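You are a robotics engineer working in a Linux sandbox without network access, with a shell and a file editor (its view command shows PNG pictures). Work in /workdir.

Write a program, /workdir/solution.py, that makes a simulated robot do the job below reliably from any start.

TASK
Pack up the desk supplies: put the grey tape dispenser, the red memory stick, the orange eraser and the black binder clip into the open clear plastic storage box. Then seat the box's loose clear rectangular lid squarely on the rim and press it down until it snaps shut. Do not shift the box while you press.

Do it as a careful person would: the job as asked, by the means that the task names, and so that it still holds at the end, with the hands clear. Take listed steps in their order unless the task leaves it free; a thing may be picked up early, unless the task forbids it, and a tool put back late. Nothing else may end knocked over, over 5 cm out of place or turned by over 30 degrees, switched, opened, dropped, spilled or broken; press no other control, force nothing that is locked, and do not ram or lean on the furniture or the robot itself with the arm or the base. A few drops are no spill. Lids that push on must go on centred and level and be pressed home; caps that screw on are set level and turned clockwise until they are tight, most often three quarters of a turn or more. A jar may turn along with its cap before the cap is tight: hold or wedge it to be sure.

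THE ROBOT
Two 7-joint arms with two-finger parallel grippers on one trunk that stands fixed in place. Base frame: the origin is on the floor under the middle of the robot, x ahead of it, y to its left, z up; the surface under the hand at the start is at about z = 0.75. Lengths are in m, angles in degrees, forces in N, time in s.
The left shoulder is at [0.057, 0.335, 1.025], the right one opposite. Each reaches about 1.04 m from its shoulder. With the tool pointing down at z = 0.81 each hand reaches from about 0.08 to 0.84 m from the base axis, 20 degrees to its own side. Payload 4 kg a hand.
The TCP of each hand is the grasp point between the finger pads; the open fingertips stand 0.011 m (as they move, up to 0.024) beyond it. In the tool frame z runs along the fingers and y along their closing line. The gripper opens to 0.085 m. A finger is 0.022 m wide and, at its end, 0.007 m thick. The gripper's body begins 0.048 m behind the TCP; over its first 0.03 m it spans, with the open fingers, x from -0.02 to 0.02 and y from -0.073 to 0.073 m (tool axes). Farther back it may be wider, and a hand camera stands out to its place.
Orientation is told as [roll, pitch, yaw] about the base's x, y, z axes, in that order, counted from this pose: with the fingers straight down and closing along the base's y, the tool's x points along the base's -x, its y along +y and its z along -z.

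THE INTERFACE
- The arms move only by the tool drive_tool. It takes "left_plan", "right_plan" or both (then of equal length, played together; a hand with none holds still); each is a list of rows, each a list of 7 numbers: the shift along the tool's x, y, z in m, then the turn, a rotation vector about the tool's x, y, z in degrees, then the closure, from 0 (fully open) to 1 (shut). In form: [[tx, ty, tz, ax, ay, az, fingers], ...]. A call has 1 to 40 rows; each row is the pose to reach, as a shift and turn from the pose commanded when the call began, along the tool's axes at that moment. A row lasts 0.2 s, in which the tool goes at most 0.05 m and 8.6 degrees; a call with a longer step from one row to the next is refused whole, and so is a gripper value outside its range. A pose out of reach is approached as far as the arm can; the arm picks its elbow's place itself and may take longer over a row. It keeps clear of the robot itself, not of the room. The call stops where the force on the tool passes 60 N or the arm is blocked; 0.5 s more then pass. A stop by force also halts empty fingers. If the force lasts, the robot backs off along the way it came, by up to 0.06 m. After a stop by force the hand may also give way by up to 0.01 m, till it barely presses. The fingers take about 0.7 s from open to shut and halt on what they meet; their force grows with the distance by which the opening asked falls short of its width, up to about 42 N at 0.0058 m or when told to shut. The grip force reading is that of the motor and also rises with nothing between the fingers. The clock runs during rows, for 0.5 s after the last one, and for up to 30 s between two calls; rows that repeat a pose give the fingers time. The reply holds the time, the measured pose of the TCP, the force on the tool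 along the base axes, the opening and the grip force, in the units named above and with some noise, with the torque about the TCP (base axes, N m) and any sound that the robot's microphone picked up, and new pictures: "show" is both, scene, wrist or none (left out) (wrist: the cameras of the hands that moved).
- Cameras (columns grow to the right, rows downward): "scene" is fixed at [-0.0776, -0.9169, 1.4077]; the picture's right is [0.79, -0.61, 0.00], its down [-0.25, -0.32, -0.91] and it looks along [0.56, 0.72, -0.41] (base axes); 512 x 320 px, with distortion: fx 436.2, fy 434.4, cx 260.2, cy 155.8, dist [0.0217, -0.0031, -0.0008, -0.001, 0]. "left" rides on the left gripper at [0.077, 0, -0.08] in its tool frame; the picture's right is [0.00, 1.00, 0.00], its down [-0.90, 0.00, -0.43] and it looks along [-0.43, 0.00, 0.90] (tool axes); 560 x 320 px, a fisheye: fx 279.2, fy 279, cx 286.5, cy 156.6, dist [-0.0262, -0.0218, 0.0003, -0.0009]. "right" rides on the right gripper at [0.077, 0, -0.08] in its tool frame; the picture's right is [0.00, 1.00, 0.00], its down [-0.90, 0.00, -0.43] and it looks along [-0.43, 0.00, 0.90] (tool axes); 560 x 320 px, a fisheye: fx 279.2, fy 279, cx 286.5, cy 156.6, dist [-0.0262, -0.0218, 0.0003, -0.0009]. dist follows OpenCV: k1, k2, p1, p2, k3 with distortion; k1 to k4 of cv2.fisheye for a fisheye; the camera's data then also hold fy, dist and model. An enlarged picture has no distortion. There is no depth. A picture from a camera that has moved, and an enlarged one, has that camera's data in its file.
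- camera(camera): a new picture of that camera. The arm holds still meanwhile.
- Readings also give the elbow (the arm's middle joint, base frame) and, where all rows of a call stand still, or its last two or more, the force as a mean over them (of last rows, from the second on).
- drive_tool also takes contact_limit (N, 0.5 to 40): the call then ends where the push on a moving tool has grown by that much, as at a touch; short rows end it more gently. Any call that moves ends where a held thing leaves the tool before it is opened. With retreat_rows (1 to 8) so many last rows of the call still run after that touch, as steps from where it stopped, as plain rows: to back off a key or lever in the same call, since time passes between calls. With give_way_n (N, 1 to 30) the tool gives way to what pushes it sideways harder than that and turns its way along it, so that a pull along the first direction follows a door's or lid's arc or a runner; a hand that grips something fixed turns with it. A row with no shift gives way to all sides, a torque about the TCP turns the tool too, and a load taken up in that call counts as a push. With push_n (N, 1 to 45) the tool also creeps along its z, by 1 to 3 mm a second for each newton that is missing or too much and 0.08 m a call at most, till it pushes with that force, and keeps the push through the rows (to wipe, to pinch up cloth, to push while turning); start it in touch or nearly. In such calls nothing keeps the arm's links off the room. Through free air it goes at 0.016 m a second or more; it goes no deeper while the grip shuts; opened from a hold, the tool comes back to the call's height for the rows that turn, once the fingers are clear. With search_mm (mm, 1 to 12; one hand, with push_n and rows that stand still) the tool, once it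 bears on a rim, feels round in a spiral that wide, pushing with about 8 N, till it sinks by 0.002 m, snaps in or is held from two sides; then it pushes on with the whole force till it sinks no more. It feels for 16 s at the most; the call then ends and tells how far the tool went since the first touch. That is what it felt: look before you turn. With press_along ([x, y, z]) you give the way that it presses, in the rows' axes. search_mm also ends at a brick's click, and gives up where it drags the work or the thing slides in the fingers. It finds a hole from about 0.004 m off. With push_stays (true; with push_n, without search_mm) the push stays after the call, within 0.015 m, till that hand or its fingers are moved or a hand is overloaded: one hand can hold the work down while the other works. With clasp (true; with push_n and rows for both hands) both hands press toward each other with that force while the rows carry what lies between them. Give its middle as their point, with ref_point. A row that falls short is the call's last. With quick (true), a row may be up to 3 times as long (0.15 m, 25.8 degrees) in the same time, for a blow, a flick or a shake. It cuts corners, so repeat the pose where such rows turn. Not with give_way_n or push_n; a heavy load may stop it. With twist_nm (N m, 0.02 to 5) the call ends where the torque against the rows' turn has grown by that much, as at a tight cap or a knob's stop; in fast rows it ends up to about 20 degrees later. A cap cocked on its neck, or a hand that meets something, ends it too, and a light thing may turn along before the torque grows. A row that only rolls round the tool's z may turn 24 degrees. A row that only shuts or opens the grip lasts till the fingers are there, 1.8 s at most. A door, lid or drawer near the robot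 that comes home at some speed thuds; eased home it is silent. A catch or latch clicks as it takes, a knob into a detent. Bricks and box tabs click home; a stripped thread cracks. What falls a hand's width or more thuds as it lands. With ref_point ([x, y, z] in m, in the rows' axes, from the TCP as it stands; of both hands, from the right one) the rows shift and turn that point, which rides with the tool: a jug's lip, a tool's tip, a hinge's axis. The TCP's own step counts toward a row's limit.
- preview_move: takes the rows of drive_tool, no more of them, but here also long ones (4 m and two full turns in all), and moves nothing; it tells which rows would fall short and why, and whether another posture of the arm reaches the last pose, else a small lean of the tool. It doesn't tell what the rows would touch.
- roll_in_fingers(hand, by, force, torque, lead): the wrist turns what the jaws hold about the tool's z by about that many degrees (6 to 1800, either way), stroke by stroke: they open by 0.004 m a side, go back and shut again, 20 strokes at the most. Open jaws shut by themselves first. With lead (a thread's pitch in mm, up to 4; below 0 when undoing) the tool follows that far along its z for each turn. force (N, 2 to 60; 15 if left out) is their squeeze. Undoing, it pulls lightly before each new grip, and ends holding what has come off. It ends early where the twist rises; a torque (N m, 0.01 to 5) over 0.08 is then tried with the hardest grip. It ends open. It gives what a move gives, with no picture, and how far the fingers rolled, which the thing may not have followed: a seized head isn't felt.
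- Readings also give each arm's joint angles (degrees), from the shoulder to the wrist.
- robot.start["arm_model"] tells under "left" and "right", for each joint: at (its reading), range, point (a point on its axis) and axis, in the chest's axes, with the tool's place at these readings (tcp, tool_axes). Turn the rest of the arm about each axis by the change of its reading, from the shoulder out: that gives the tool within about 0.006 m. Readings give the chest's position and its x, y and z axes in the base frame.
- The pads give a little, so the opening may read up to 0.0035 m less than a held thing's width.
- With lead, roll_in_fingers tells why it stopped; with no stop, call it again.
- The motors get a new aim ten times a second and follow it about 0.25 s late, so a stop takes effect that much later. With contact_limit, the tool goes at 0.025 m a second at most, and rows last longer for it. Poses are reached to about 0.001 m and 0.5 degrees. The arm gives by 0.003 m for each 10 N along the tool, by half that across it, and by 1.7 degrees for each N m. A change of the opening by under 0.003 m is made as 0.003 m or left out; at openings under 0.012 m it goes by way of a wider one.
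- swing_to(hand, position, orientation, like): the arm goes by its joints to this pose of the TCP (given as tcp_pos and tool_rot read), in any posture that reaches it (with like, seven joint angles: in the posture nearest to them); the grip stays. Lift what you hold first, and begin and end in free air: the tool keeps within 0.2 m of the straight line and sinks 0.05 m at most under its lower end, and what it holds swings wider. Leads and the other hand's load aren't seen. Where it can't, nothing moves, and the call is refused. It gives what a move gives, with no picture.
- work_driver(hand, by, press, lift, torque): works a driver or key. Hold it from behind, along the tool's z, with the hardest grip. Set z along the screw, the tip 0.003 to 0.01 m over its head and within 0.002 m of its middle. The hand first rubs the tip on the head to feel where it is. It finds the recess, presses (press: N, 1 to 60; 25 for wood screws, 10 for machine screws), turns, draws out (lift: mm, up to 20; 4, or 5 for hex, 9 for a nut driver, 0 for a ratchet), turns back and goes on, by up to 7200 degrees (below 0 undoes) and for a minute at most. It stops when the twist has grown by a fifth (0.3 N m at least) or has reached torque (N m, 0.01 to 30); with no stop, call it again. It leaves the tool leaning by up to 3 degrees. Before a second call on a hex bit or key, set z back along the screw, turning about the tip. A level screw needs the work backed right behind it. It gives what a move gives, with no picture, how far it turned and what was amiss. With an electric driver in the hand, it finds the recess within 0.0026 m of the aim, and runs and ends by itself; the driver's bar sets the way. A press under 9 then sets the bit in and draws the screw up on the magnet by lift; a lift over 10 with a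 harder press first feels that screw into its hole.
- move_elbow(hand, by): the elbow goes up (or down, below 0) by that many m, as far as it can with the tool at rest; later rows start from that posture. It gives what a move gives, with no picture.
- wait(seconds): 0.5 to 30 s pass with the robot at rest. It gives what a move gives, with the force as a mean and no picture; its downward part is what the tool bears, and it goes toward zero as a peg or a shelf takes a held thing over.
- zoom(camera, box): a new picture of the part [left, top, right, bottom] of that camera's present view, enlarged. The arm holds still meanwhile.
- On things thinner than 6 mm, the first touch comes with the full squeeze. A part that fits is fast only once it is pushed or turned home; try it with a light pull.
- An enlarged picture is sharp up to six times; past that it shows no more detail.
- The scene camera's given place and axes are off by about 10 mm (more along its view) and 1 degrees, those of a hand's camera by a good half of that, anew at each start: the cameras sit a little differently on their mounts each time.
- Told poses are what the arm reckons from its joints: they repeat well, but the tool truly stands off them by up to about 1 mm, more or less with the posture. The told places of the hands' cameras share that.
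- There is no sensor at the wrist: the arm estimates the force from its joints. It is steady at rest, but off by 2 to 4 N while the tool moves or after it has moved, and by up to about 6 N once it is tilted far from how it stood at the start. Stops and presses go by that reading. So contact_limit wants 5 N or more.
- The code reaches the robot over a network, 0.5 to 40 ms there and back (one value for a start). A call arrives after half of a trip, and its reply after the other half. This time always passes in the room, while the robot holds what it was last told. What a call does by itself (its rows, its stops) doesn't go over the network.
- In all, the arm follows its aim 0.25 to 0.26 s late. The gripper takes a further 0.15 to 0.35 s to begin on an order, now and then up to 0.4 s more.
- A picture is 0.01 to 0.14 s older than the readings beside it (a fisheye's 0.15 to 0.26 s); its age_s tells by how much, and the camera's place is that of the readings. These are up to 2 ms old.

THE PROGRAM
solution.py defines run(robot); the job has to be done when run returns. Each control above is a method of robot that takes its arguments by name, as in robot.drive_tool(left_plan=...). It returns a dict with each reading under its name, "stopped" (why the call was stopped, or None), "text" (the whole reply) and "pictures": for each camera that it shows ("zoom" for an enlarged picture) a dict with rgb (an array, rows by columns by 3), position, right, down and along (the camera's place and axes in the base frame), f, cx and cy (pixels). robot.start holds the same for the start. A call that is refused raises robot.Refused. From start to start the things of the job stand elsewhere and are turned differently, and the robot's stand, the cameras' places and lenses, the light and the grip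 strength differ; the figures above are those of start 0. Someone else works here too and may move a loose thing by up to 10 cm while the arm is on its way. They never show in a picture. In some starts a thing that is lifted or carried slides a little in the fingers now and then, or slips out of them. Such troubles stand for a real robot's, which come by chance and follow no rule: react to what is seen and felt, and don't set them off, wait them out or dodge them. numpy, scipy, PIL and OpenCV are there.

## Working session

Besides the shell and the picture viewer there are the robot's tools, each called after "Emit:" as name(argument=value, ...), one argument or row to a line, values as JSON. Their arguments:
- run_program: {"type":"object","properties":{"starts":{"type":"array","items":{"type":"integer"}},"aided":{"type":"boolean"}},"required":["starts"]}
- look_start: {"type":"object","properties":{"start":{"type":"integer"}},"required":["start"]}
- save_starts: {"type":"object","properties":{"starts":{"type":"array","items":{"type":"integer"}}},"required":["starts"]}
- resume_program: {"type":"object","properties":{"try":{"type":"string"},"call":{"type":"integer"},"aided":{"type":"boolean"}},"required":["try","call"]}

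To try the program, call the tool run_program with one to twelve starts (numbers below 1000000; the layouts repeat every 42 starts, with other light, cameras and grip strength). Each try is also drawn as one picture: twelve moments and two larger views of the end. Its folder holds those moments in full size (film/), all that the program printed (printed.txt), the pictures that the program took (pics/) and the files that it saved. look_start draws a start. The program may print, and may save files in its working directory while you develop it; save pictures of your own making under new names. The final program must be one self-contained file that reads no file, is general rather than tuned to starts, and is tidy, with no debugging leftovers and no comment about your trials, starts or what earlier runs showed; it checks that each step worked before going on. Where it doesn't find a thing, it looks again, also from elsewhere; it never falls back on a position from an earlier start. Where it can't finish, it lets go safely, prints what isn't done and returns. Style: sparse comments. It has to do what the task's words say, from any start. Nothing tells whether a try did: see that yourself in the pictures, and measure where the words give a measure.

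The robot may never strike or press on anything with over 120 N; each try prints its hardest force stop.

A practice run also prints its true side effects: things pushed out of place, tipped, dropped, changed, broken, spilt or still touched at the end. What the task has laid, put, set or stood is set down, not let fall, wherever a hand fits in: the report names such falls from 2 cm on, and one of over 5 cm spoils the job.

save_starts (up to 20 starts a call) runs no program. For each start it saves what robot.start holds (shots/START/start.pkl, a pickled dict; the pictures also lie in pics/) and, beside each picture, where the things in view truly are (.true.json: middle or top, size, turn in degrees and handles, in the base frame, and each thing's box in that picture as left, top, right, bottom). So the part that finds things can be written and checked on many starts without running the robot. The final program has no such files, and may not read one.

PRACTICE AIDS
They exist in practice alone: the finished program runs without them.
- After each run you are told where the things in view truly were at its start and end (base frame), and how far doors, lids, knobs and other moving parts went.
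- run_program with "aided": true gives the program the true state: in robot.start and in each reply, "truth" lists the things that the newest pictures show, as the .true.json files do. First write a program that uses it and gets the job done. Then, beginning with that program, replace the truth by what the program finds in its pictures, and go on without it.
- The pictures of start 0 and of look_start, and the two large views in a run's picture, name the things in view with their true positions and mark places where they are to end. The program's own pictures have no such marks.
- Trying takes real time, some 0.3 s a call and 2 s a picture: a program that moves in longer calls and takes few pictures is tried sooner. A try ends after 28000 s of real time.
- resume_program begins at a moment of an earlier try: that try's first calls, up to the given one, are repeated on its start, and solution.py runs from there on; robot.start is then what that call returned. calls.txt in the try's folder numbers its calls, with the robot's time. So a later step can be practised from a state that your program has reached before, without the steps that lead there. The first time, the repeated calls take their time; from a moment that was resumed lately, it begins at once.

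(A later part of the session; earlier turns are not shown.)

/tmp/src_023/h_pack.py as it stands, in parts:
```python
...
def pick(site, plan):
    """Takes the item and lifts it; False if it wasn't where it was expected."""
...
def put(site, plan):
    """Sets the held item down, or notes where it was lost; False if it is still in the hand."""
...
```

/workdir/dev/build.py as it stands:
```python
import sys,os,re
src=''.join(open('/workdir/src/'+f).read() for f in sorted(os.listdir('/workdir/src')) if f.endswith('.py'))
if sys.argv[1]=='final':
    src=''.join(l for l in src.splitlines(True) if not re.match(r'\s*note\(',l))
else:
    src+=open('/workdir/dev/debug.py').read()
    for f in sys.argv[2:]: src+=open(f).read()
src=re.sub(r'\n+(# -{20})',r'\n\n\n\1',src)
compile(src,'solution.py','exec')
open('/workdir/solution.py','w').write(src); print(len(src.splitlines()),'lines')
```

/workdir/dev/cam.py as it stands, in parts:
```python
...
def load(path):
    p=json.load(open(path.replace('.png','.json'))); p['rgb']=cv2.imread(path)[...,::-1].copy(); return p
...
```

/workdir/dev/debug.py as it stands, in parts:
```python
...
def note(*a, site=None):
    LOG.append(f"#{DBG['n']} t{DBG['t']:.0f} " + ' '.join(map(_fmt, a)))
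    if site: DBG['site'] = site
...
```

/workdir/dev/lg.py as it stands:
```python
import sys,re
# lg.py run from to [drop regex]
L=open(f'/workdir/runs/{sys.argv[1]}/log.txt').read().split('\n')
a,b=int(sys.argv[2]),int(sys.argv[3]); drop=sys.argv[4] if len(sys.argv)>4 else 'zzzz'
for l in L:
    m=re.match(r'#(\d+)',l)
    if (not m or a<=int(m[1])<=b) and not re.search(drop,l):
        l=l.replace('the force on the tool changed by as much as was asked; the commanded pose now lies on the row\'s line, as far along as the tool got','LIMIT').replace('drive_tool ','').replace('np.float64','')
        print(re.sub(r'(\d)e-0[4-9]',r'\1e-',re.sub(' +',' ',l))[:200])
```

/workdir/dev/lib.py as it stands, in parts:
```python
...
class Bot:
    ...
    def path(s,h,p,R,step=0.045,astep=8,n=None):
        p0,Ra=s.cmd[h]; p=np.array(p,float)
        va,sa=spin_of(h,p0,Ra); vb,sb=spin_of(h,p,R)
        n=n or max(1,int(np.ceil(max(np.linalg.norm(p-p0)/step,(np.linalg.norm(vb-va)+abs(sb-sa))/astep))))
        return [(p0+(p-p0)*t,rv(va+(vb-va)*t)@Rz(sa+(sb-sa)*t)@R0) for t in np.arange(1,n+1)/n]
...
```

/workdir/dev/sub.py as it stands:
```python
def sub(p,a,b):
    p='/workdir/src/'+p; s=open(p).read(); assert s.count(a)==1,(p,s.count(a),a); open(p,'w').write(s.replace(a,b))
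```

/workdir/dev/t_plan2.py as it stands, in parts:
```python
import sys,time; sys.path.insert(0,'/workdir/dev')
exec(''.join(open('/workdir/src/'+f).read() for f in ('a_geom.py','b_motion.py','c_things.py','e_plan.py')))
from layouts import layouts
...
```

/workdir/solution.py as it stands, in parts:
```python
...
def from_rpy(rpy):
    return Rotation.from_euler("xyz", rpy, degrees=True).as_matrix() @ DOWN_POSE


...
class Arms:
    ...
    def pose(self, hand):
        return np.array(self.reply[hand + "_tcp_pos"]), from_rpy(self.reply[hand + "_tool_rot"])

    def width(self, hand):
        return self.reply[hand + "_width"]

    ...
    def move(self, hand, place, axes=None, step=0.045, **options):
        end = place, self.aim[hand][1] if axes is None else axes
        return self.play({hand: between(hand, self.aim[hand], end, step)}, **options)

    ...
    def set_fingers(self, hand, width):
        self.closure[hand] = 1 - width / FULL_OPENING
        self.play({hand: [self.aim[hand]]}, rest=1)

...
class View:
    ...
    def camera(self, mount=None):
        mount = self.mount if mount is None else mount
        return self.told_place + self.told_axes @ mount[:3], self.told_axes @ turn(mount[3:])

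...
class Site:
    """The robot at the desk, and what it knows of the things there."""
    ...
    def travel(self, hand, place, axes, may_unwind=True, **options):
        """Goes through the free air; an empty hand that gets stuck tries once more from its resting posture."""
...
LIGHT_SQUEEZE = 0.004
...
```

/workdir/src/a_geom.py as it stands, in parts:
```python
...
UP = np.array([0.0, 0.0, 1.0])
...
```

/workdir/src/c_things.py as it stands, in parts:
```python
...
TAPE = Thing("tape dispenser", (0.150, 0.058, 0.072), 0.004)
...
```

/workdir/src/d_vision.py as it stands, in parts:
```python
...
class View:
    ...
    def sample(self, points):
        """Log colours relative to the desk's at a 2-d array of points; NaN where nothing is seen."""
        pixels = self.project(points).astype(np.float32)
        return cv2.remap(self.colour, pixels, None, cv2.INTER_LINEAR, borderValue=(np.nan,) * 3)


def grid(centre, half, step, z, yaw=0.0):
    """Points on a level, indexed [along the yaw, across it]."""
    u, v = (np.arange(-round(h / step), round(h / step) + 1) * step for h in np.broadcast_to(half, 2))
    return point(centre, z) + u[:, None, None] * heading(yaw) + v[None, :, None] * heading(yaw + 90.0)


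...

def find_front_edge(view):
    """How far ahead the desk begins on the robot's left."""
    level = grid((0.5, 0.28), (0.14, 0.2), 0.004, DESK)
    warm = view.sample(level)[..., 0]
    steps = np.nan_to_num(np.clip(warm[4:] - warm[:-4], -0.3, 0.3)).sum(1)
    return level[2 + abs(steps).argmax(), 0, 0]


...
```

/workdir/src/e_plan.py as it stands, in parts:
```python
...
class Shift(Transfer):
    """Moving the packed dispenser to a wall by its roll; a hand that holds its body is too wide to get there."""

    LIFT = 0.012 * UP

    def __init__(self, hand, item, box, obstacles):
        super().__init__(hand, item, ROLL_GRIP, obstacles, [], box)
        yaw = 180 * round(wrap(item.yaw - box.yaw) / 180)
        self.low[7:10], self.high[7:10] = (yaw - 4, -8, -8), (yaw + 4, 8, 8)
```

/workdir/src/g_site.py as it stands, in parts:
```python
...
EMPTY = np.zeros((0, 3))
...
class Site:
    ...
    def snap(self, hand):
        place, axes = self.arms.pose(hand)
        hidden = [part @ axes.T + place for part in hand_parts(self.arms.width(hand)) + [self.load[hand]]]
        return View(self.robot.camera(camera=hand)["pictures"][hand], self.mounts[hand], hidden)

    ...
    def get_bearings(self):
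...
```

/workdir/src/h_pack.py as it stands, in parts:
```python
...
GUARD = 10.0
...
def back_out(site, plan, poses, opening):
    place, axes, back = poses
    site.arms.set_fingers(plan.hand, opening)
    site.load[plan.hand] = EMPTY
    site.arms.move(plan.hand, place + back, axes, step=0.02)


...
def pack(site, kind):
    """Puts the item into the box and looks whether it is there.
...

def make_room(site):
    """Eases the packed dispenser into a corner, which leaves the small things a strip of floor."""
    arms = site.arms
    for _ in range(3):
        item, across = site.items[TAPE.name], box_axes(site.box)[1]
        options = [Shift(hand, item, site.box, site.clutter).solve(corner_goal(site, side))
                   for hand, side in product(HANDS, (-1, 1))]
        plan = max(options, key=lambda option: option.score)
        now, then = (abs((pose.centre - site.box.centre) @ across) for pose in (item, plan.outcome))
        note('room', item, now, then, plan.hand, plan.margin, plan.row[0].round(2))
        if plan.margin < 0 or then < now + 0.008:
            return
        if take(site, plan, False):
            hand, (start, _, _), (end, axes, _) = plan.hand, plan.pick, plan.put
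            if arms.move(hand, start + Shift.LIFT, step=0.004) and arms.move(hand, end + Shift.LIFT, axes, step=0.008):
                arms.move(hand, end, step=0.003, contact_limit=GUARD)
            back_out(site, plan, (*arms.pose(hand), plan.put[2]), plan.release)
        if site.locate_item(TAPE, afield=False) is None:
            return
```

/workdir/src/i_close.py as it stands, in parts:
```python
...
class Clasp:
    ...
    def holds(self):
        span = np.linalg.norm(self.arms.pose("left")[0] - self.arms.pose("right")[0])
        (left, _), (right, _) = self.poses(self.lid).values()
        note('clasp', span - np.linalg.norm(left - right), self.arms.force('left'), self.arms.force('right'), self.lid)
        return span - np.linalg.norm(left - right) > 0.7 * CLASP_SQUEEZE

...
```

```bash
cd /workdir && cat > dev/slides.py <<'E'
import glob,cv2,numpy as np,json,sys,os
def red(f):
    im=cv2.imread(f).astype(np.float32)+6
    return np.log(im[...,2]/im[...,1]),im
def held(f):
    r,im=red(f); j=json.load(open(f[:-3]+'json')); cx=int(j.get('cx',286))
    col=r[60:310,cx-8:cx+8].mean(1)
    ref=np.median(r[20:300,150:420])
    on=col-ref>0.35
    wide=(r[60:310][on][:,cx-60:cx+60]-ref>0.35).sum(1) if on.any() else [0]
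    return (col-ref,on) if on.sum()>35 and 35<np.median(wide)<75 else None
out=[]
for d in sorted(glob.glob('runs/*')):
    if int(d[5:8])<int(sys.argv[1]): continue
    fs=sorted(glob.glob(d+'/pics/*_left.png')+glob.glob(d+'/pics/*_right.png'))
    H=[held(f) for f in fs]
    for a,b,ha,hb in zip(fs,fs[1:],H,H[1:]):
        if ha and hb and a[-8:]==b[-8:]:
            ea=np.flatnonzero(ha[1])[[0,-1]]; eb=np.flatnonzero(hb[1])[[0,-1]]
            out.append((d[5:],os.path.basename(a),os.path.basename(b),*(ea-eb)))
a=np.array([o[3:] for o in out]); print(len(a))
s=np.where(abs(a[:,0])<abs(a[:,1]),a[:,0],a[:,1])
print(np.unique(np.clip(s,-5,12),return_counts=True))
for o,v in zip(out,s):
    if abs(v)>=3: print(o)
E
python dev/slides.py 30 2>&1 | sed 's/np.int64//g' | head -70
```

```text
236
(array([-5, -1,  0,  1,  2,  3,  4,  5,  7, 12]), array([  1,  14, 168,  17,   7,   2,   2,   1,   1,  23]))
('035_start10', '185_right.png', '191_right.png', (33), (57))
('035_start11', '132_right.png', '138_right.png', (73), (52))
('035_start9', '131_right.png', '137_right.png', (81), (60))
('036_start12', '108_right.png', '114_right.png', (91), (34))
('037_start26', '106_right.png', '112_right.png', (52), (82))
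('037_start29', '119_right.png', '125_right.png', (76), (80))
('038_start51', '109_right.png', '115_right.png', (91), (64))
('038_start53', '121_right.png', '127_right.png', (87), (64))
('042_start30', '143_right.png', '149_right.png', (62), (48))
('046_start70', '173_right.png', '179_right.png', (138), (109))
('046_start74', '105_right.png', '109_right.png', (-98), (57))
('046_start74', '109_right.png', '114_right.png', (3), (3))
('047_start112', '113_right.png', '119_right.png', (98), (75))
('047_start137', '135_right.png', '141_right.png', (89), (63))
('048_start275825', '112_right.png', '118_right.png', (99), (57))
('053_start187', '113_right.png', '119_right.png', (58), (74))
('054_start195', '103_right.png', '108_right.png', (4), (5))
('055_start365168', '124_left.png', '130_left.png', (68), (60))
('055_start491176', '125_right.png', '131_right.png', (159), (117))
('055_start91737', '115_right.png', '120_right.png', (66), (5))
('055_start91737', '120_right.png', '126_right.png', (-29), (54))
('056_start354655', '084_left.png', '089_left.png', (3), (6))
('057_start578541', '118_right.png', '123_right.png', (9), (7))
('057_start798291', '135_right.png', '140_right.png', (45), (71))
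('062_start230', '136_left.png', '142_left.png', (34), (48))
('062_start237', '095_right.png', '101_right.png', (36), (77))
('063_start230', '138_left.png', '143_left.png', (133), (107))
('064_start240', '111_right.png', '117_right.png', (85), (63))
('067_start867185', '105_right.png', '109_right.png', (4), (22))
('067_start867185', '109_right.png', '115_right.png', (59), (47))
```

```bash
cd /workdir && cat > dev/x_grip.py <<'E'

EASE = False
def run(robot):
    site = Site(robot); arms = site.arms; hand = 'right'
    def show(tag):
        c = robot.camera(camera='right')
        t = [t for t in c.get('truth') or [] if t['name'] == 'eraser']
        p, a = arms.pose(hand)
        print(tag, arms.reply['t'], arms.width(hand), arms.reply['right_grasp_force'], arms.lost, t and (a.T @ (np.array(t[0]['centre']) - p) * 1000).round(1))
    arms.closure[hand] = 1.0
    show('gripped')
    if EASE: arms.set_fingers(hand, arms.width(hand) - LIGHT_SQUEEZE)
    low, a0 = arms.pose(hand)
    high = np.array([0.5909, 0.0382, 0.9042])
    arms.move(hand, high, a0, step=0.02); show('lifted')
    over, a1 = np.array([0.7687, -0.0644, 0.9142]), from_rpy([-0.2, 18.4, -176.5])
    for i in range(3):
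        site.travel(hand, over, a1, False); show('over')
        if arms.lost: break
        site.travel(hand, high, a0, False); show('back')
        if arms.lost: break
E
cat final_v4.py dev/x_grip.py > solution.py
```

```text
(no output)
```

Emit:
resume_program(
  try="068_start171373",
  call=94,
  aided=true,
)

```text
start 171373: the program ran to its end; ended at 232 s after 7 calls; force stops 0; side effects: eraser was dropped, not set down; eraser was let fall 11 cm into its place; picture: runs/074_start171373/film.png
truly, at the start (base frame, m): tape dispenser middle [0.497, -0.207, 0.786], turned -74.0 degrees; storage box middle [0.748, -0.036, 0.801], turned 93.0 degrees; memory stick middle [0.702, 0.354, 0.755], turned 108.0 degrees; eraser middle [0.594, 0.037, 0.756], turned -16.0 degrees; binder clip middle [0.653, 0.177, 0.758], turned 107.0 degrees
truly, at the end (base frame, m): tape dispenser middle [0.709, -0.064, 0.79], turned -87.0 degrees; storage box middle [0.744, -0.035, 0.801], turned 93.0 degrees; memory stick middle [0.765, 0.03, 0.759], turned 80.0 degrees; eraser middle [0.783, -0.075, 0.765], turned -173.0 degrees; binder clip middle [0.653, 0.177, 0.758], turned 107.0 degrees; torn wrapper middle [0.966, 0.035, 0.757], its own corners [[0.928, 0.01, 0.751], [0.995, 0.01, 0.767], [1.004, 0.06, 0.753], [0.935, 0.063, 0.77]], 89% lying open; tissue pack middle [1.072, -0.002, 0.783]; stapler arm middle [1.041, 0.108, 0.795], turned to -22.0 degrees (shut -22.0, open 0.0); stapler middle [1.042, 0.11, 0.763], turned -104.0 degrees; box lid middle [0.82, 0.27, 0.755], turned -90.0 degrees; file rack middle [0.943, -0.364, 0.891], turned -86.0 degrees; display headset middle [0.795, 0.634, 0.792], turned -60.0 degrees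; sheet of paper middle [1.145, -0.105, 0.75], its own corners [[1.035, -0.039, 0.75], [1.045, -0.186, 0.75], [1.255, -0.172, 0.75], [1.245, -0.024, 0.75]], 100% lying open
truly, parts that move: clear report folder cover flap turns from 0 (shut) to 180 (open) degrees: -0 at the start, -0 to -0 on the way, -0 at the end; display book cover flap turns from 0 (shut) to 180 (open) degrees: -0 at the start, -0 to -0 on the way, -0 at the end; stapler arm turns from -22 (shut) to 0 (open) degrees: -22 at the start, -22 to -22 on the way, -22 at the end; clip box lid turns from 0 (shut) to 150 (open) degrees: -0 at the start, -0 to -0 on the way, -0 at the end
gripped 223.3 0.0221 24.6 False [ 0.2  0.5 20.5]
lifted 225.3 0.0221 25.0 False [ 0.9  0.3 21.1]
over 231.1 0.0221 24.5 False [ 0.  -0.3 27.4]
back 232.1 0.0 19.8 True [-22.5  16.2 148.4]
```

```bash
cd /workdir && sed -i 's/^EASE = False/EASE = True/' solution.py
```

```text
(no output)
```

Emit:
resume_program(
  try="068_start171373",
  call=94,
  aided=true,
)

```text
start 171373: the program ran to its end; ended at 261 s after 16 calls; force stops 0; side effects: eraser is still touched; picture: runs/075_start171373/film.png
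truly, at the start (base frame, m): tape dispenser middle [0.497, -0.207, 0.786], turned -74.0 degrees; storage box middle [0.748, -0.036, 0.801], turned 93.0 degrees; memory stick middle [0.702, 0.354, 0.755], turned 108.0 degrees; eraser middle [0.594, 0.037, 0.756], turned -16.0 degrees; binder clip middle [0.653, 0.177, 0.758], turned 107.0 degrees
truly, at the end (base frame, m): tape dispenser middle [0.709, -0.064, 0.79], turned -87.0 degrees; storage box middle [0.744, -0.035, 0.801], turned 93.0 degrees; memory stick middle [0.765, 0.03, 0.759], turned 80.0 degrees; eraser middle [0.593, 0.037, 0.877], turned -15.0 degrees; binder clip middle [0.653, 0.177, 0.758], turned 107.0 degrees; box lid middle [0.82, 0.27, 0.755], turned -90.0 degrees; torn wrapper middle [0.966, 0.035, 0.757], its own corners [[0.928, 0.01, 0.751], [0.995, 0.01, 0.767], [1.004, 0.06, 0.753], [0.935, 0.063, 0.77]], 89% lying open; display headset middle [0.795, 0.634, 0.792], turned -60.0 degrees
truly, parts that move: stapler arm turns from -22 (shut) to 0 (open) degrees: -22 at the start, -22 to -22 on the way, -22 at the end
gripped 223.3 0.0221 25.1 False [ 0.4  0.5 20.8]
lifted 226.2 0.0221 25.4 False [-0.2  0.3 20.6]
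over 232.0 0.0221 24.6 False [ 0.4 -0.4 20.7]
back 237.8 0.0221 24.7 False [ 0.   0.6 21.1]
over 243.5 0.0221 24.7 False [ 0.7 -0.  22.5]
back 249.3 0.0221 24.5 False [ 0.5  0.8 22.4]
over 255.1 0.0221 25.0 False [ 0.9 -0.4 22. ]
back 260.8 0.0221 25.1 False [ 0.   0.2 28. ]
```

```bash
cd /workdir && cp final_v4.py solution.py
```

```text
(no output)
```

```bash
cd /workdir && cp -r src src_bak075 && sed -n 54,75p src/d_vision.py; grep -n "^def grid" -A10 src/a_geom.py; cat dev/sub.py
```

```text
        rays = np.concatenate([flat / radius * np.sin(angle), np.cos(angle)], -1) @ axes.T
        return place + rays * ((z - place[2]) / rays[..., 2])[..., None]

    def sample(self, points):
        """Log colours relative to the desk's at a 2-d array of points; NaN where nothing is seen."""
        pixels = self.project(points).astype(np.float32)
        return cv2.remap(self.colour, pixels, None, cv2.INTER_LINEAR, borderValue=(np.nan,) * 3)


def grid(centre, half, step, z, yaw=0.0):
    """Points on a level, indexed [along the yaw, across it]."""
    u, v = (np.arange(-round(h / step), round(h / step) + 1) * step for h in np.broadcast_to(half, 2))
    return point(centre, z) + u[:, None, None] * heading(yaw) + v[None, :, None] * heading(yaw + 90.0)


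def plastic(colour):
    """Rises where the bluish clear plastic covers what lies behind it."""
    return colour[..., 2] - 0.5 * colour[..., 0]


def search_outline(view, shape, centre, half, step=0.005):
    """The pose within `half` of `centre` at which the shape's outline stands out most."""
def sub(p,a,b):
    p='/workdir/src/'+p; s=open(p).read(); assert s.count(a)==1,(p,s.count(a),a); open(p,'w').write(s.replace(a,b))
```

```bash
cd /workdir && PYTHONPATH=dev python - <<'E'
from sub import sub
sub('d_vision.py','''def find_front_edge(view):''','''def rise_between(before, after, item, most):
    """How far the dispenser has come up from one view to the other."""
    top = grid(item.centre, item.size[:2] / 2 - 0.006, 0.002, item.foot + 0.055, item.yaw)
    rises = np.linspace(0, most, 10)
    change = np.array([after.sample(top + rise * UP) - before.sample(top) for rise in rises])
    seen = np.isfinite(change).all((0, 3))
    note('rise', seen.sum(), change[:, seen].std(1).sum(1))
    return rises[change[:, seen].std(1).sum(1).argmin()] if seen.any() else most


def find_front_edge(view):''')
sub('e_plan.py','LIFT = 0.012 * UP','LIFT = 0.018')
sub('h_pack.py','''def make_room(site):
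    """Eases the packed dispenser into a corner, which leaves the small things a strip of floor."""
    arms = site.arms
    for _ in range(3):
''','''def shift_aside(site, plan):
    """The held dispenser goes sideways only if it is seen to be off the floor; else it would drag the box."""
    arms, hand, lift = site.arms, plan.hand, Shift.LIFT * UP
    site.load[hand] = EMPTY
    before = site.snap(hand)
    if arms.move(hand, plan.pick[0] + lift, step=0.004):
        if rise_between(before, site.snap(hand), plan.item, Shift.LIFT) > 0.6 * Shift.LIFT:
            arms.move(hand, plan.put[0] + lift, plan.put[1], step=0.008)
    if arms.holds(hand):
        arms.move(hand, arms.aim[hand][0] - lift, step=0.003, contact_limit=GUARD)
    back_out(site, plan, (*arms.pose(hand), plan.put[2]), plan.release)


def make_room(site):
    """Eases the packed dispenser into a corner, which leaves the small things a strip of floor."""
    for _ in range(4):
''')
sub('h_pack.py','''            hand, (start, _, _), (end, axes, _) = plan.hand, plan.pick, plan.put
            if arms.move(hand, start + Shift.LIFT, step=0.004) and arms.move(hand, end + Shift.LIFT, axes, step=0.008):
                arms.move(hand, end, step=0.003, contact_limit=GUARD)
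            back_out(site, plan, (*arms.pose(hand), plan.put[2]), plan.release)
''','''            shift_aside(site, plan)
''')
E
cat > dev/x_room.py <<'E'


def _run(robot):
    site = Site(robot)
    site.get_bearings()
    pack(site, TAPE)
    make_room(site)
E
python dev/build.py dev dev/x_room.py
```

```text
1776 lines
```

Emit:
resume_program(
  try="068_start734956",
  call=1,
  aided=true,
)

```text
start 734956: the program ran to its end; ended at 198 s after 89 calls; force stops 0; side effects: none; picture: runs/076_start734956/film.png
truly, at the start (base frame, m): tape dispenser middle [0.59, -0.418, 0.786], turned 146.0 degrees; storage box middle [0.699, -0.197, 0.801], turned 76.0 degrees; memory stick middle [0.615, 0.313, 0.755], turned -167.0 degrees; eraser middle [0.549, -0.186, 0.756], turned 45.0 degrees; binder clip middle [0.606, 0.238, 0.758], turned -56.0 degrees
truly, at the end (base frame, m): tape dispenser middle [0.659, -0.214, 0.79], turned -103.0 degrees; storage box middle [0.701, -0.197, 0.801], turned 77.0 degrees; memory stick middle [0.615, 0.313, 0.755], turned -167.0 degrees; eraser middle [0.549, -0.186, 0.756], turned 45.0 degrees; binder clip middle [0.606, 0.238, 0.758], turned -56.0 degrees; display headset middle [0.845, 0.584, 0.792], turned -60.0 degrees; file rack middle [0.993, -0.414, 0.891], turned -86.0 degrees
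truly, parts that move: clear report folder cover flap turns from 0 (shut) to 180 (open) degrees: -0 at the start, -0 to -0 on the way, -0 at the end; stapler arm turns from -22 (shut) to 0 (open) degrees: -22 at the start, -22 to -22 on the way, -22 at the end; clip box lid turns from 0 (shut) to 150 (open) degrees: -0 at the start, -0 to -0 on the way, -0 at the end; display book cover flap turns from 0 (shut) to 180 (open) degrees: -0 at the start, -0 to -0 on the way, -0 at the end
calls 89 pics 28 cpu 20
```

```bash
cd /workdir && python dev/lg.py 076_start734956 58 125 'follow box|moved\?|pre-grasp' | cut -c1-190 | head -60
```

```text
#58 t129 TRUE tape dispenser [0.695, -0.219, 0.791] -103 tilt 0 [0.755, 0.828]
#58 t134 put 0.0016 0.0581 [-0.7 -1 -5] <tape d 0.697,-0.219,-103 err 1.5,0.1,-0.3>
#62 t141 close look tape dispenser <tape d 0.698,-0.217,-103 err 1.6,2.2,0.0> 0.0000
#62 t141 room <tape d 0.698,-0.217,-103 err 1.6,2.2,0.0> 0.0016 0.0375 right 0.0041 [0.46 -1.39 -0.2 0.03 0.01 -0.1 0.24 -180 -1.86 -2.63 0.67 -0.01]
#66 t157 gripped 0.0192 0.0190 <tape d 0.698,-0.217,-103 err 1.6,2.2,0.0>
#66 t157 in hand tape dispenser 0 0.6976 -0.2168 257 0.7540 False
#69 t158 rise 754 [0.666 0.701 0.753 0.816 0.876 0.904 0.945 0.967 1.02 1.06]
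#70 t158 TRUE tape dispenser [0.697, -0.221, 0.79] -102 tilt 0 [0.754, 0.826]
#70 t160 SAYS stopped in row 6 (right hand): LIMIT (r [0.692 -0.249 0.849] [1 -1.3 0.7] [14 54 18 58 -18 70 -100])
#74 t167 close look tape dispenser <tape d 0.699,-0.219,-102 err 1.8,2.2,0.0> 0.0000
#74 t167 room <tape d 0.699,-0.219,-102 err 1.8,2.2,0.0> 0.0016 0.0374 right 0.0039 [0.44 2.89 0.11 0.03 0.1 -0.11 0.24 -180 1.8 -2.57 0.49 -0.01]
#78 t183 gripped 0.0189 0.0190 <tape d 0.699,-0.219,-102 err 1.8,2.2,0.0>
#78 t183 in hand tape dispenser 0 0.6988 -0.2188 258 0.7540 False
#80 t183 TRUE tape dispenser [0.698, -0.222, 0.808] -102 tilt 0 [0.772, 0.844]
#81 t184 rise 787 [1.21 1.14 1.09 1.02 0.926 0.83 0.725 0.619 0.546 0.544]
#82 t184 TRUE tape dispenser [0.659, -0.214, 0.812] -103 tilt 3 [0.773, 0.852]
#83 t186 TRUE tape dispenser [0.659, -0.214, 0.794] -103 tilt 3 [0.754, 0.833]
#84 t188 TRUE tape dispenser [0.659, -0.214, 0.79] -103 tilt 0 [0.754, 0.826]
#87 t195 close look tape dispenser <tape d 0.660,-0.211,-104 err 0.8,3.4,-1.0> 0.0000
#89 t198 close look tape dispenser <tape d 0.661,-0.213,-103 err 1.9,1.5,0.0> 0.0000
#89 t198 room <tape d 0.661,-0.213,-103 err 1.9,1.5,0.0> 0.0374 0.0383 right 0.0035 [0.43 -0.24 -0.98 0.03 0.04 -0.1 0.25 180 -1.54 -2.53 0.84 0]
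```

Emit:
run_program(
  starts=[171373,487844,733229,81808,560309,805856,837651,345250,305827,113379,124967,867185],
  aided=true,
)

```text
start 171373: the program ran to its end; ended at 131 s after 58 calls; force stops 0; side effects: none; picture: runs/077_start171373/film.png
truly, at the start (base frame, m): tape dispenser middle [0.497, -0.207, 0.786], turned -74.0 degrees; storage box middle [0.748, -0.036, 0.801], turned 93.0 degrees; memory stick middle [0.702, 0.354, 0.755], turned 108.0 degrees; eraser middle [0.594, 0.037, 0.756], turned -16.0 degrees; binder clip middle [0.653, 0.177, 0.758], turned 107.0 degrees
truly, at the end (base frame, m): tape dispenser middle [0.708, -0.064, 0.79], turned -86.0 degrees; storage box middle [0.744, -0.034, 0.801], turned 93.0 degrees; memory stick middle [0.702, 0.354, 0.755], turned 108.0 degrees; eraser middle [0.594, 0.037, 0.756], turned -16.0 degrees; binder clip middle [0.653, 0.177, 0.758], turned 107.0 degrees; torn wrapper middle [0.966, 0.035, 0.757], its own corners [[0.928, 0.01, 0.751], [0.995, 0.01, 0.767], [1.004, 0.06, 0.753], [0.935, 0.063, 0.77]], 89% lying open; display headset middle [0.795, 0.634, 0.792], turned -60.0 degrees; file rack middle [0.943, -0.364, 0.891], turned -86.0 degrees; tissue pack middle [1.072, -0.002, 0.783]; box lid middle [0.82, 0.27, 0.755], turned -90.0 degrees; stapler arm middle [1.041, 0.108, 0.795], turned to -22.0 degrees (shut -22.0, open 0.0); stapler middle [1.042, 0.11, 0.763], turned -104.0 degrees
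truly, parts that move: clear report folder cover flap turns from 0 (shut) to 180 (open) degrees: -0 at the start, -0 to -0 on the way, -0 at the end; display book cover flap turns from 0 (shut) to 180 (open) degrees: -0 at the start, -0 to -0 on the way, -0 at the end; stapler arm turns from -22 (shut) to 0 (open) degrees: -22 at the start, -22 to -22 on the way, -22 at the end; clip box lid turns from 0 (shut) to 150 (open) degrees: -0 at the start, -0 to -0 on the way, -0 at the end
calls 58 pics 21 cpu 14

start 487844: the program ran to its end; ended at 132 s after 58 calls; force stops 0; side effects: none; picture: runs/077_start487844/film.png
truly, at the start (base frame, m): tape dispenser middle [0.543, -0.511, 0.786], turned -40.0 degrees; storage box middle [0.768, -0.08, 0.801], turned -2.0 degrees; memory stick middle [0.698, 0.136, 0.755], turned -120.0 degrees; eraser middle [0.572, -0.223, 0.756], turned 113.0 degrees; binder clip middle [0.53, 0.159, 0.758], turned -105.0 degrees
truly, at the end (base frame, m): tape dispenser middle [0.744, -0.117, 0.79], turned -3.0 degrees; storage box middle [0.767, -0.08, 0.801], turned -2.0 degrees; memory stick middle [0.698, 0.136, 0.755], turned -120.0 degrees; eraser middle [0.572, -0.223, 0.756], turned 113.0 degrees; binder clip middle [0.53, 0.159, 0.758], turned -105.0 degrees; torn wrapper middle [0.966, -0.065, 0.757], its own corners [[0.928, -0.09, 0.751], [0.995, -0.09, 0.767], [1.004, -0.04, 0.753], [0.935, -0.037, 0.77]], 89% lying open; box lid middle [0.82, 0.17, 0.755], turned -90.0 degrees; stapler arm middle [1.041, 0.008, 0.795], turned to -22.0 degrees (shut -22.0, open 0.0); tissue pack middle [1.072, -0.102, 0.783]; display headset middle [0.795, 0.534, 0.792], turned -60.0 degrees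; stapler middle [1.042, 0.01, 0.763], turned -104.0 degrees; file rack middle [0.943, -0.464, 0.891], turned -86.0 degrees
truly, parts that move: clear report folder cover flap turns from 0 (shut) to 180 (open) degrees: -0 at the start, -0 to -0 on the way, -0 at the end; stapler arm turns from -22 (shut) to 0 (open) degrees: -22 at the start, -22 to -22 on the way, -22 at the end; clip box lid turns from 0 (shut) to 150 (open) degrees: -0 at the start, -0 to -0 on the way, -0 at the end; display book cover flap turns from 0 (shut) to 180 (open) degrees: -0 at the start, -0 to -0 on the way, -0 at the end
calls 58 pics 21 cpu 15

start 733229: the program ran to its end; ended at 121 s after 58 calls; force stops 0; side effects: none; picture: runs/077_start733229/film.png
truly, at the start (base frame, m): tape dispenser middle [0.716, -0.213, 0.786], turned -111.0 degrees; storage box middle [0.776, 0.007, 0.801], turned -172.0 degrees; memory stick middle [0.739, 0.211, 0.755], turned -102.0 degrees; eraser middle [0.621, 0.02, 0.756], turned 84.0 degrees; binder clip middle [0.581, 0.301, 0.758], turned -92.0 degrees
truly, at the end (base frame, m): tape dispenser middle [0.758, -0.033, 0.79], turned -171.0 degrees; storage box middle [0.777, 0.007, 0.801], turned -172.0 degrees; memory stick middle [0.739, 0.211, 0.755], turned -102.0 degrees; eraser middle [0.621, 0.02, 0.756], turned 84.0 degrees; binder clip middle [0.581, 0.301, 0.758], turned -92.0 degrees; torn wrapper middle [1.016, 0.035, 0.757], its own corners [[0.978, 0.01, 0.751], [1.045, 0.01, 0.767], [1.054, 0.06, 0.753], [0.985, 0.063, 0.77]], 89% lying open; box lid middle [0.87, 0.27, 0.755], turned -90.0 degrees; stapler arm middle [1.091, 0.108, 0.795], turned to -22.0 degrees (shut -22.0,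 open 0.0); tissue pack middle [1.122, -0.002, 0.783]; file rack middle [0.993, -0.364, 0.891], turned -86.0 degrees; stapler middle [1.092, 0.11, 0.763], turned -104.0 degrees; display headset middle [0.845, 0.634, 0.792], turned -60.0 degrees
truly, parts that move: clear report folder cover flap turns from 0 (shut) to 180 (open) degrees: -0 at the start, -0 to -0 on the way, -0 at the end; display book cover flap turns from 0 (shut) to 180 (open) degrees: -0 at the start, -0 to -0 on the way, -0 at the end; stapler arm turns from -22 (shut) to 0 (open) degrees: -22 at the start, -22 to -22 on the way, -22 at the end; clip box lid turns from 0 (shut) to 150 (open) degrees: -0 at the start, -0 to -0 on the way, -0 at the end
calls 58 pics 21 cpu 14

start 81808: the program ran to its end; ended at 126 s after 58 calls; force stops 0; side effects: none; picture: runs/077_start81808/film.png
truly, at the start (base frame, m): tape dispenser middle [0.64, -0.367, 0.786], turned 150.0 degrees; storage box middle [0.809, -0.074, 0.801], turned -4.0 degrees; memory stick middle [0.678, 0.145, 0.755], turned 117.0 degrees; eraser middle [0.559, -0.096, 0.756], turned 29.0 degrees; binder clip middle [0.573, 0.389, 0.758], turned 7.0 degrees
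truly, at the end (base frame, m): tape dispenser middle [0.781, -0.109, 0.79], turned 177.0 degrees; storage box middle [0.809, -0.075, 0.801], turned -4.0 degrees; memory stick middle [0.678, 0.145, 0.755], turned 117.0 degrees; eraser middle [0.559, -0.096, 0.756], turned 29.0 degrees; binder clip middle [0.573, 0.389, 0.758], turned 7.0 degrees; torn wrapper middle [0.966, -0.065, 0.757], its own corners [[0.928, -0.09, 0.751], [0.995, -0.09, 0.767], [1.004, -0.04, 0.753], [0.935, -0.037, 0.77]], 89% lying open; stapler arm middle [1.041, 0.008, 0.795], turned to -22.0 degrees (shut -22.0, open 0.0); tissue pack middle [1.072, -0.102, 0.783]; stapler middle [1.042, 0.01, 0.763], turned -104.0 degrees; box lid middle [0.82, 0.17, 0.755], turned -90.0 degrees; display headset middle [0.795, 0.534, 0.792], turned -60.0 degrees; file rack middle [0.943, -0.464, 0.891], turned -86.0 degrees; sheet of paper middle [1.145, -0.205, 0.75], its own corners [[1.035, -0.139, 0.75], [1.045, -0.286, 0.75], [1.255, -0.272, 0.75], [1.245, -0.124, 0.75]], 100% lying open
truly, parts that move: clear report folder cover flap turns from 0 (shut) to 180 (open) degrees: -0 at the start, -0 to -0 on the way, -0 at the end; stapler arm turns from -22 (shut) to 0 (open) degrees: -22 at the start, -22 to -22 on the way, -22 at the end; clip box lid turns from 0 (shut) to 150 (open) degrees: -0 at the start, -0 to -0 on the way, -0 at the end
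calls 58 pics 21 cpu 14

start 560309: the program ran to its end; ended at 121 s after 58 calls; force stops 0; side effects: none; picture: runs/077_start560309/film.png
truly, at the start (base frame, m): tape dispenser middle [0.652, -0.303, 0.786], turned 20.0 degrees; storage box middle [0.79, -0.07, 0.801], turned -175.0 degrees; memory stick middle [0.561, 0.136, 0.755], turned -70.0 degrees; eraser middle [0.631, -0.186, 0.756], turned 73.0 degrees; binder clip middle [0.557, 0.345, 0.758], turned -42.0 degrees
truly, at the end (base frame, m): tape dispenser middle [0.773, -0.107, 0.79], turned 3.0 degrees; storage box middle [0.789, -0.07, 0.801], turned -175.0 degrees; memory stick middle [0.561, 0.136, 0.755], turned -70.0 degrees; eraser middle [0.631, -0.186, 0.756], turned 73.0 degrees; binder clip middle [0.557, 0.345, 0.758], turned -42.0 degrees; torn wrapper middle [0.966, -0.015, 0.757], its own corners [[0.928, -0.039, 0.751], [0.995, -0.04, 0.767], [1.004, 0.011, 0.753], [0.935, 0.013, 0.77]], 89% lying open; tissue pack middle [1.072, -0.052, 0.783]; file rack middle [0.943, -0.414, 0.891], turned -86.0 degrees; stapler arm middle [1.041, 0.058, 0.795], turned to -22.0 degrees (shut -22.0, open 0.0); stapler middle [1.042, 0.06, 0.763], turned -104.0 degrees; display headset middle [0.795, 0.584, 0.792], turned -60.0 degrees; box lid middle [0.82, 0.22, 0.755], turned -90.0 degrees; sheet of paper middle [1.145, -0.155, 0.75], its own corners [[1.035, -0.089, 0.75], [1.045, -0.236, 0.75], [1.255, -0.221, 0.75], [1.245, -0.074, 0.75]], 100% lying open
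truly, parts that move: clear report folder cover flap turns from 0 (shut) to 180 (open) degrees: -0 at the start, -0 to -0 on the way, -0 at the end; display book cover flap turns from 0 (shut) to 180 (open) degrees: -0 at the start, -0 to -0 on the way, -0 at the end; stapler arm turns from -22 (shut) to 0 (open) degrees: -22 at the start, -22 to -22 on the way, -22 at the end; clip box lid turns from 0 (shut) to 150 (open) degrees: -0 at the start, -0 to -0 on the way, -0 at the end
calls 58 pics 21 cpu 15

start 805856: the program ran to its end; ended at 125 s after 58 calls; force stops 0; side effects: none; picture: runs/077_start805856/film.png
truly, at the start (base frame, m): tape dispenser middle [0.628, -0.258, 0.786], turned 171.0 degrees; storage box middle [0.839, -0.005, 0.801], turned 53.0 degrees; memory stick middle [0.61, 0.209, 0.755], turned 132.0 degrees; eraser middle [0.639, 0.012, 0.756], turned 41.0 degrees; binder clip middle [0.692, 0.224, 0.758], turned -100.0 degrees
truly, at the end (base frame, m): tape dispenser middle [0.795, -0.001, 0.79], turned -129.0 degrees; storage box middle [0.838, -0.003, 0.801], turned 52.0 degrees; memory stick middle [0.61, 0.209, 0.755], turned 132.0 degrees; eraser middle [0.639, 0.012, 0.756], turned 41.0 degrees; binder clip middle [0.692, 0.224, 0.758], turned -100.0 degrees; torn wrapper middle [1.016, 0.035, 0.757], its own corners [[0.978, 0.01, 0.751], [1.045, 0.01, 0.767], [1.054, 0.06, 0.753], [0.985, 0.063, 0.77]], 89% lying open; box lid middle [0.87, 0.27, 0.755], turned -90.0 degrees; stapler arm middle [1.091, 0.108, 0.795], turned to -22.0 degrees (shut -22.0, open 0.0); tissue pack middle [1.122, -0.002, 0.783]; stapler middle [1.092, 0.11, 0.763], turned -104.0 degrees; file rack middle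 [0.993, -0.364, 0.891], turned -86.0 degrees; display headset middle [0.845, 0.634, 0.792], turned -60.0 degrees
truly, parts that move: clear report folder cover flap turns from 0 (shut) to 180 (open) degrees: -0 at the start, -0 to -0 on the way, -0 at the end; display book cover flap turns from 0 (shut) to 180 (open) degrees: -0 at the start, -0 to -0 on the way, -0 at the end; stapler arm turns from -22 (shut) to 0 (open) degrees: -22 at the start, -22 to -22 on the way, -22 at the end; clip box lid turns from 0 (shut) to 150 (open) degrees: -0 at the start, -0 to -0 on the way, -0 at the end
calls 58 pics 21 cpu 11

start 837651: the program ran to its end; ended at 137 s after 60 calls; force stops 0; side effects: none; picture: runs/077_start837651/film.png
truly, at the start (base frame, m): tape dispenser middle [0.573, -0.162, 0.786], turned 123.0 degrees; storage box middle [0.771, -0.091, 0.801], turned 103.0 degrees; memory stick middle [0.589, 0.339, 0.755], turned -53.0 degrees; eraser middle [0.72, -0.302, 0.756], turned 84.0 degrees; binder clip middle [0.516, 0.122, 0.758], turned -150.0 degrees
truly, at the end (base frame, m): tape dispenser middle [0.739, -0.121, 0.79], turned 104.0 degrees; storage box middle [0.772, -0.099, 0.801], turned 103.0 degrees; memory stick middle [0.589, 0.339, 0.755], turned -53.0 degrees; eraser middle [0.72, -0.302, 0.756], turned 84.0 degrees; binder clip middle [0.516, 0.122, 0.758], turned -150.0 degrees; torn wrapper middle [0.966, -0.015, 0.757], its own corners [[0.928, -0.04, 0.751], [0.995, -0.04, 0.767], [1.004, 0.01, 0.753], [0.935, 0.013, 0.77]], 89% lying open; file rack middle [0.943, -0.414, 0.891], turned -86.0 degrees; tissue pack middle [1.072, -0.052, 0.783]; display headset middle [0.795, 0.584,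 0.792], turned -60.0 degrees; stapler arm middle [1.041, 0.058, 0.795], turned to -22.0 degrees (shut -22.0, open 0.0); stapler middle [1.042, 0.06, 0.763], turned -104.0 degrees; box lid middle [0.82, 0.22, 0.755], turned -90.0 degrees
truly, parts that move: clear report folder cover flap turns from 0 (shut) to 180 (open) degrees: -0 at the start, -0 to -0 on the way, -0 at the end; display book cover flap turns from 0 (shut) to 180 (open) degrees: -0 at the start, -0 to -0 on the way, -0 at the end; stapler arm turns from -22 (shut) to 0 (open) degrees: -22 at the start, -22 to -22 on the way, -22 at the end; clip box lid turns from 0 (shut) to 150 (open) degrees: -0 at the start, -0 to -0 on the way, -0 at the end
calls 60 pics 21 cpu 14

start 345250: the program ran to its end; ended at 145 s after 68 calls; force stops 0; side effects: none; picture: runs/077_start345250/film.png
truly, at the start (base frame, m): tape dispenser middle [0.601, -0.413, 0.786], turned -111.0 degrees; storage box middle [0.82, -0.133, 0.801], turned -2.0 degrees; memory stick middle [0.581, 0.094, 0.755], turned -101.0 degrees; eraser middle [0.798, -0.257, 0.756], turned 179.0 degrees; binder clip middle [0.661, 0.361, 0.758], turned 94.0 degrees
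truly, at the end (base frame, m): tape dispenser middle [0.796, -0.171, 0.79], turned 179.0 degrees; storage box middle [0.82, -0.134, 0.801], turned -1.0 degrees; memory stick middle [0.581, 0.094, 0.755], turned -101.0 degrees; eraser middle [0.798, -0.257, 0.756], turned 179.0 degrees; binder clip middle [0.661, 0.361, 0.758], turned 94.0 degrees; file rack middle [0.993, -0.414, 0.891], turned -86.0 degrees; torn wrapper middle [1.016, -0.015, 0.757], its own corners [[0.978, -0.039, 0.751], [1.045, -0.04, 0.767], [1.054, 0.011, 0.753], [0.985, 0.013, 0.77]], 89% lying open; tissue pack middle [1.122, -0.052, 0.783]; display headset middle [0.845, 0.584, 0.792], turned -60.0 degrees; stapler arm middle [1.091, 0.058, 0.795], turned to -22.0 degrees (shut -22.0, open 0.0)
truly, parts that move: clear report folder cover flap turns from 0 (shut) to 180 (open) degrees: -0 at the start, -0 to -0 on the way, -0 at the end; stapler arm turns from -22 (shut) to 0 (open) degrees: -22 at the start, -22 to -22 on the way, -22 at the end; clip box lid turns from 0 (shut) to 150 (open) degrees: -0 at the start, -0 to -0 on the way, -0 at the end; display book cover flap turns from 0 (shut) to 180 (open) degrees: -0 at the start, -0 to -0 on the way, -0 at the end
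calls 68 pics 24 cpu 17

start 305827: the program ran to its end; ended at 137 s after 60 calls; force stops 0; side effects: none; picture: runs/077_start305827/film.png
truly, at the start (base frame, m): tape dispenser middle [0.612, -0.324, 0.786], turned -23.0 degrees; storage box middle [0.779, -0.031, 0.801], turned -22.0 degrees; memory stick middle [0.754, 0.156, 0.755], turned 90.0 degrees; eraser middle [0.574, -0.203, 0.756], turned 1.0 degrees; binder clip middle [0.568, 0.276, 0.758], turned 137.0 degrees
truly, at the end (base frame, m): tape dispenser middle [0.747, -0.058, 0.79], turned -22.0 degrees; storage box middle [0.778, -0.031, 0.801], turned -22.0 degrees; memory stick middle [0.754, 0.156, 0.755], turned 90.0 degrees; eraser middle [0.574, -0.203, 0.756], turned 1.0 degrees; binder clip middle [0.568, 0.276, 0.758], turned 137.0 degrees; torn wrapper middle [1.016, -0.015, 0.757], its own corners [[0.978, -0.04, 0.751], [1.045, -0.04, 0.767], [1.054, 0.01, 0.753], [0.985, 0.013, 0.77]], 89% lying open; box lid middle [0.87, 0.22, 0.755], turned -90.0 degrees; stapler arm middle [1.091, 0.058, 0.795], turned to -22.0 degrees (shut -22.0, open 0.0); display headset middle [0.845, 0.584, 0.792], turned -60.0 degrees; tissue pack middle [1.122, -0.052, 0.783]; stapler middle [1.092, 0.06, 0.763], turned -104.0 degrees
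truly, parts that move: clear report folder cover flap turns from 0 (shut) to 180 (open) degrees: -0 at the start, -0 to -0 on the way, -0 at the end; stapler arm turns from -22 (shut) to 0 (open) degrees: -22 at the start, -22 to -22 on the way, -22 at the end; clip box lid turns from 0 (shut) to 150 (open) degrees: -0 at the start, -0 to -0 on the way, -0 at the end
calls 60 pics 21 cpu 13

start 113379: the program ran to its end; ended at 125 s after 58 calls; force stops 0; side effects: none; picture: runs/077_start113379/film.png
truly, at the start (base frame, m): tape dispenser middle [0.633, -0.425, 0.786], turned -9.0 degrees; storage box middle [0.588, -0.091, 0.801], turned -3.0 degrees; memory stick middle [0.603, 0.085, 0.755], turned -19.0 degrees; eraser middle [0.558, -0.221, 0.756], turned -102.0 degrees; binder clip middle [0.522, 0.379, 0.758], turned -127.0 degrees
truly, at the end (base frame, m): tape dispenser middle [0.565, -0.127, 0.79], turned -4.0 degrees; storage box middle [0.588, -0.091, 0.801], turned -3.0 degrees; memory stick middle [0.603, 0.085, 0.755], turned -19.0 degrees; eraser middle [0.558, -0.221, 0.756], turned -102.0 degrees; binder clip middle [0.522, 0.379, 0.758], turned -127.0 degrees; display headset middle [0.795, 0.534, 0.792], turned -60.0 degrees
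truly, parts that move: clear report folder cover flap turns from 0 (shut) to 180 (open) degrees: -0 at the start, -0 to -0 on the way, -0 at the end; stapler arm turns from -22 (shut) to 0 (open) degrees: -22 at the start, -22 to -22 on the way, -22 at the end; clip box lid turns from 0 (shut) to 150 (open) degrees: -0 at the start, -0 to -0 on the way, -0 at the end
calls 58 pics 21 cpu 14

start 124967: the program ran to its end; ended at 138 s after 60 calls; force stops 0; side effects: none; picture: runs/077_start124967/film.png
truly, at the start (base frame, m): tape dispenser middle [0.498, -0.324, 0.786], turned -38.0 degrees; storage box middle [0.573, 0.017, 0.801], turned -9.0 degrees; memory stick middle [0.607, 0.205, 0.755], turned 14.0 degrees; eraser middle [0.571, -0.185, 0.756], turned -148.0 degrees; binder clip middle [0.634, 0.378, 0.758], turned 15.0 degrees
truly, at the end (base frame, m): tape dispenser middle [0.544, -0.014, 0.79], turned -10.0 degrees; storage box middle [0.572, 0.017, 0.801], turned -9.0 degrees; memory stick middle [0.607, 0.205, 0.755], turned 14.0 degrees; eraser middle [0.571, -0.185, 0.756], turned -148.0 degrees; binder clip middle [0.634, 0.378, 0.758], turned 15.0 degrees; display headset middle [0.795, 0.634, 0.792], turned -60.0 degrees
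truly, parts that move: clear report folder cover flap turns from 0 (shut) to 180 (open) degrees: -0 at the start, -0 to -0 on the way, -0 at the end; display book cover flap turns from 0 (shut) to 180 (open) degrees: -0 at the start, -0 to -0 on the way, -0 at the end; stapler arm turns from -22 (shut) to 0 (open) degrees: -22 at the start, -22 to -22 on the way, -22 at the end; clip box lid turns from 0 (shut) to 150 (open) degrees: -0 at the start, -0 to -0 on the way, -0 at the end
calls 60 pics 21 cpu 15

start 867185: the program ran to its end; ended at 123 s after 58 calls; force stops 0; side effects: none; picture: runs/077_start867185/film.png
truly, at the start (base frame, m): tape dispenser middle [0.698, -0.345, 0.786], turned 20.0 degrees; storage box middle [0.793, -0.102, 0.801], turned -165.0 degrees; memory stick middle [0.533, 0.178, 0.755], turned -106.0 degrees; eraser middle [0.492, -0.152, 0.756], turned -103.0 degrees; binder clip middle [0.695, 0.333, 0.758], turned -138.0 degrees
truly, at the end (base frame, m): tape dispenser middle [0.781, -0.143, 0.79], turned 15.0 degrees; storage box middle [0.792, -0.103, 0.801], turned -165.0 degrees; memory stick middle [0.533, 0.178, 0.755], turned -106.0 degrees; eraser middle [0.492, -0.152, 0.756], turned -103.0 degrees; binder clip middle [0.695, 0.333, 0.758], turned -138.0 degrees; torn wrapper middle [0.966, -0.015, 0.757], its own corners [[0.928, -0.039, 0.751], [0.995, -0.04, 0.767], [1.004, 0.011, 0.753], [0.935, 0.013, 0.77]], 89% lying open; file rack middle [0.943, -0.414, 0.891], turned -86.0 degrees; tissue pack middle [1.072, -0.052, 0.783]; display headset middle [0.795, 0.584, 0.792], turned -60.0 degrees; stapler arm middle [1.041, 0.058, 0.795], turned to -22.0 degrees (shut -22.0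, open 0.0); stapler middle [1.042, 0.06, 0.763], turned -104.0 degrees; sheet of paper middle [1.145, -0.155, 0.75], its own corners [[1.035, -0.089, 0.75], [1.045, -0.236, 0.75], [1.255, -0.221, 0.75], [1.245, -0.074, 0.75]], 100% lying open
truly, parts that move: clear report folder cover flap turns from 0 (shut) to 180 (open) degrees: -0 at the start, -0 to -0 on the way, -0 at the end; display book cover flap turns from 0 (shut) to 180 (open) degrees: -0 at the start, -0 to -0 on the way, -0 at the end; stapler arm turns from -22 (shut) to 0 (open) degrees: -22 at the start, -22 to -22 on the way, -22 at the end; clip box lid turns from 0 (shut) to 150 (open) degrees: -0 at the start, -0 to -0 on the way, -0 at the end
calls 58 pics 21 cpu 12
```

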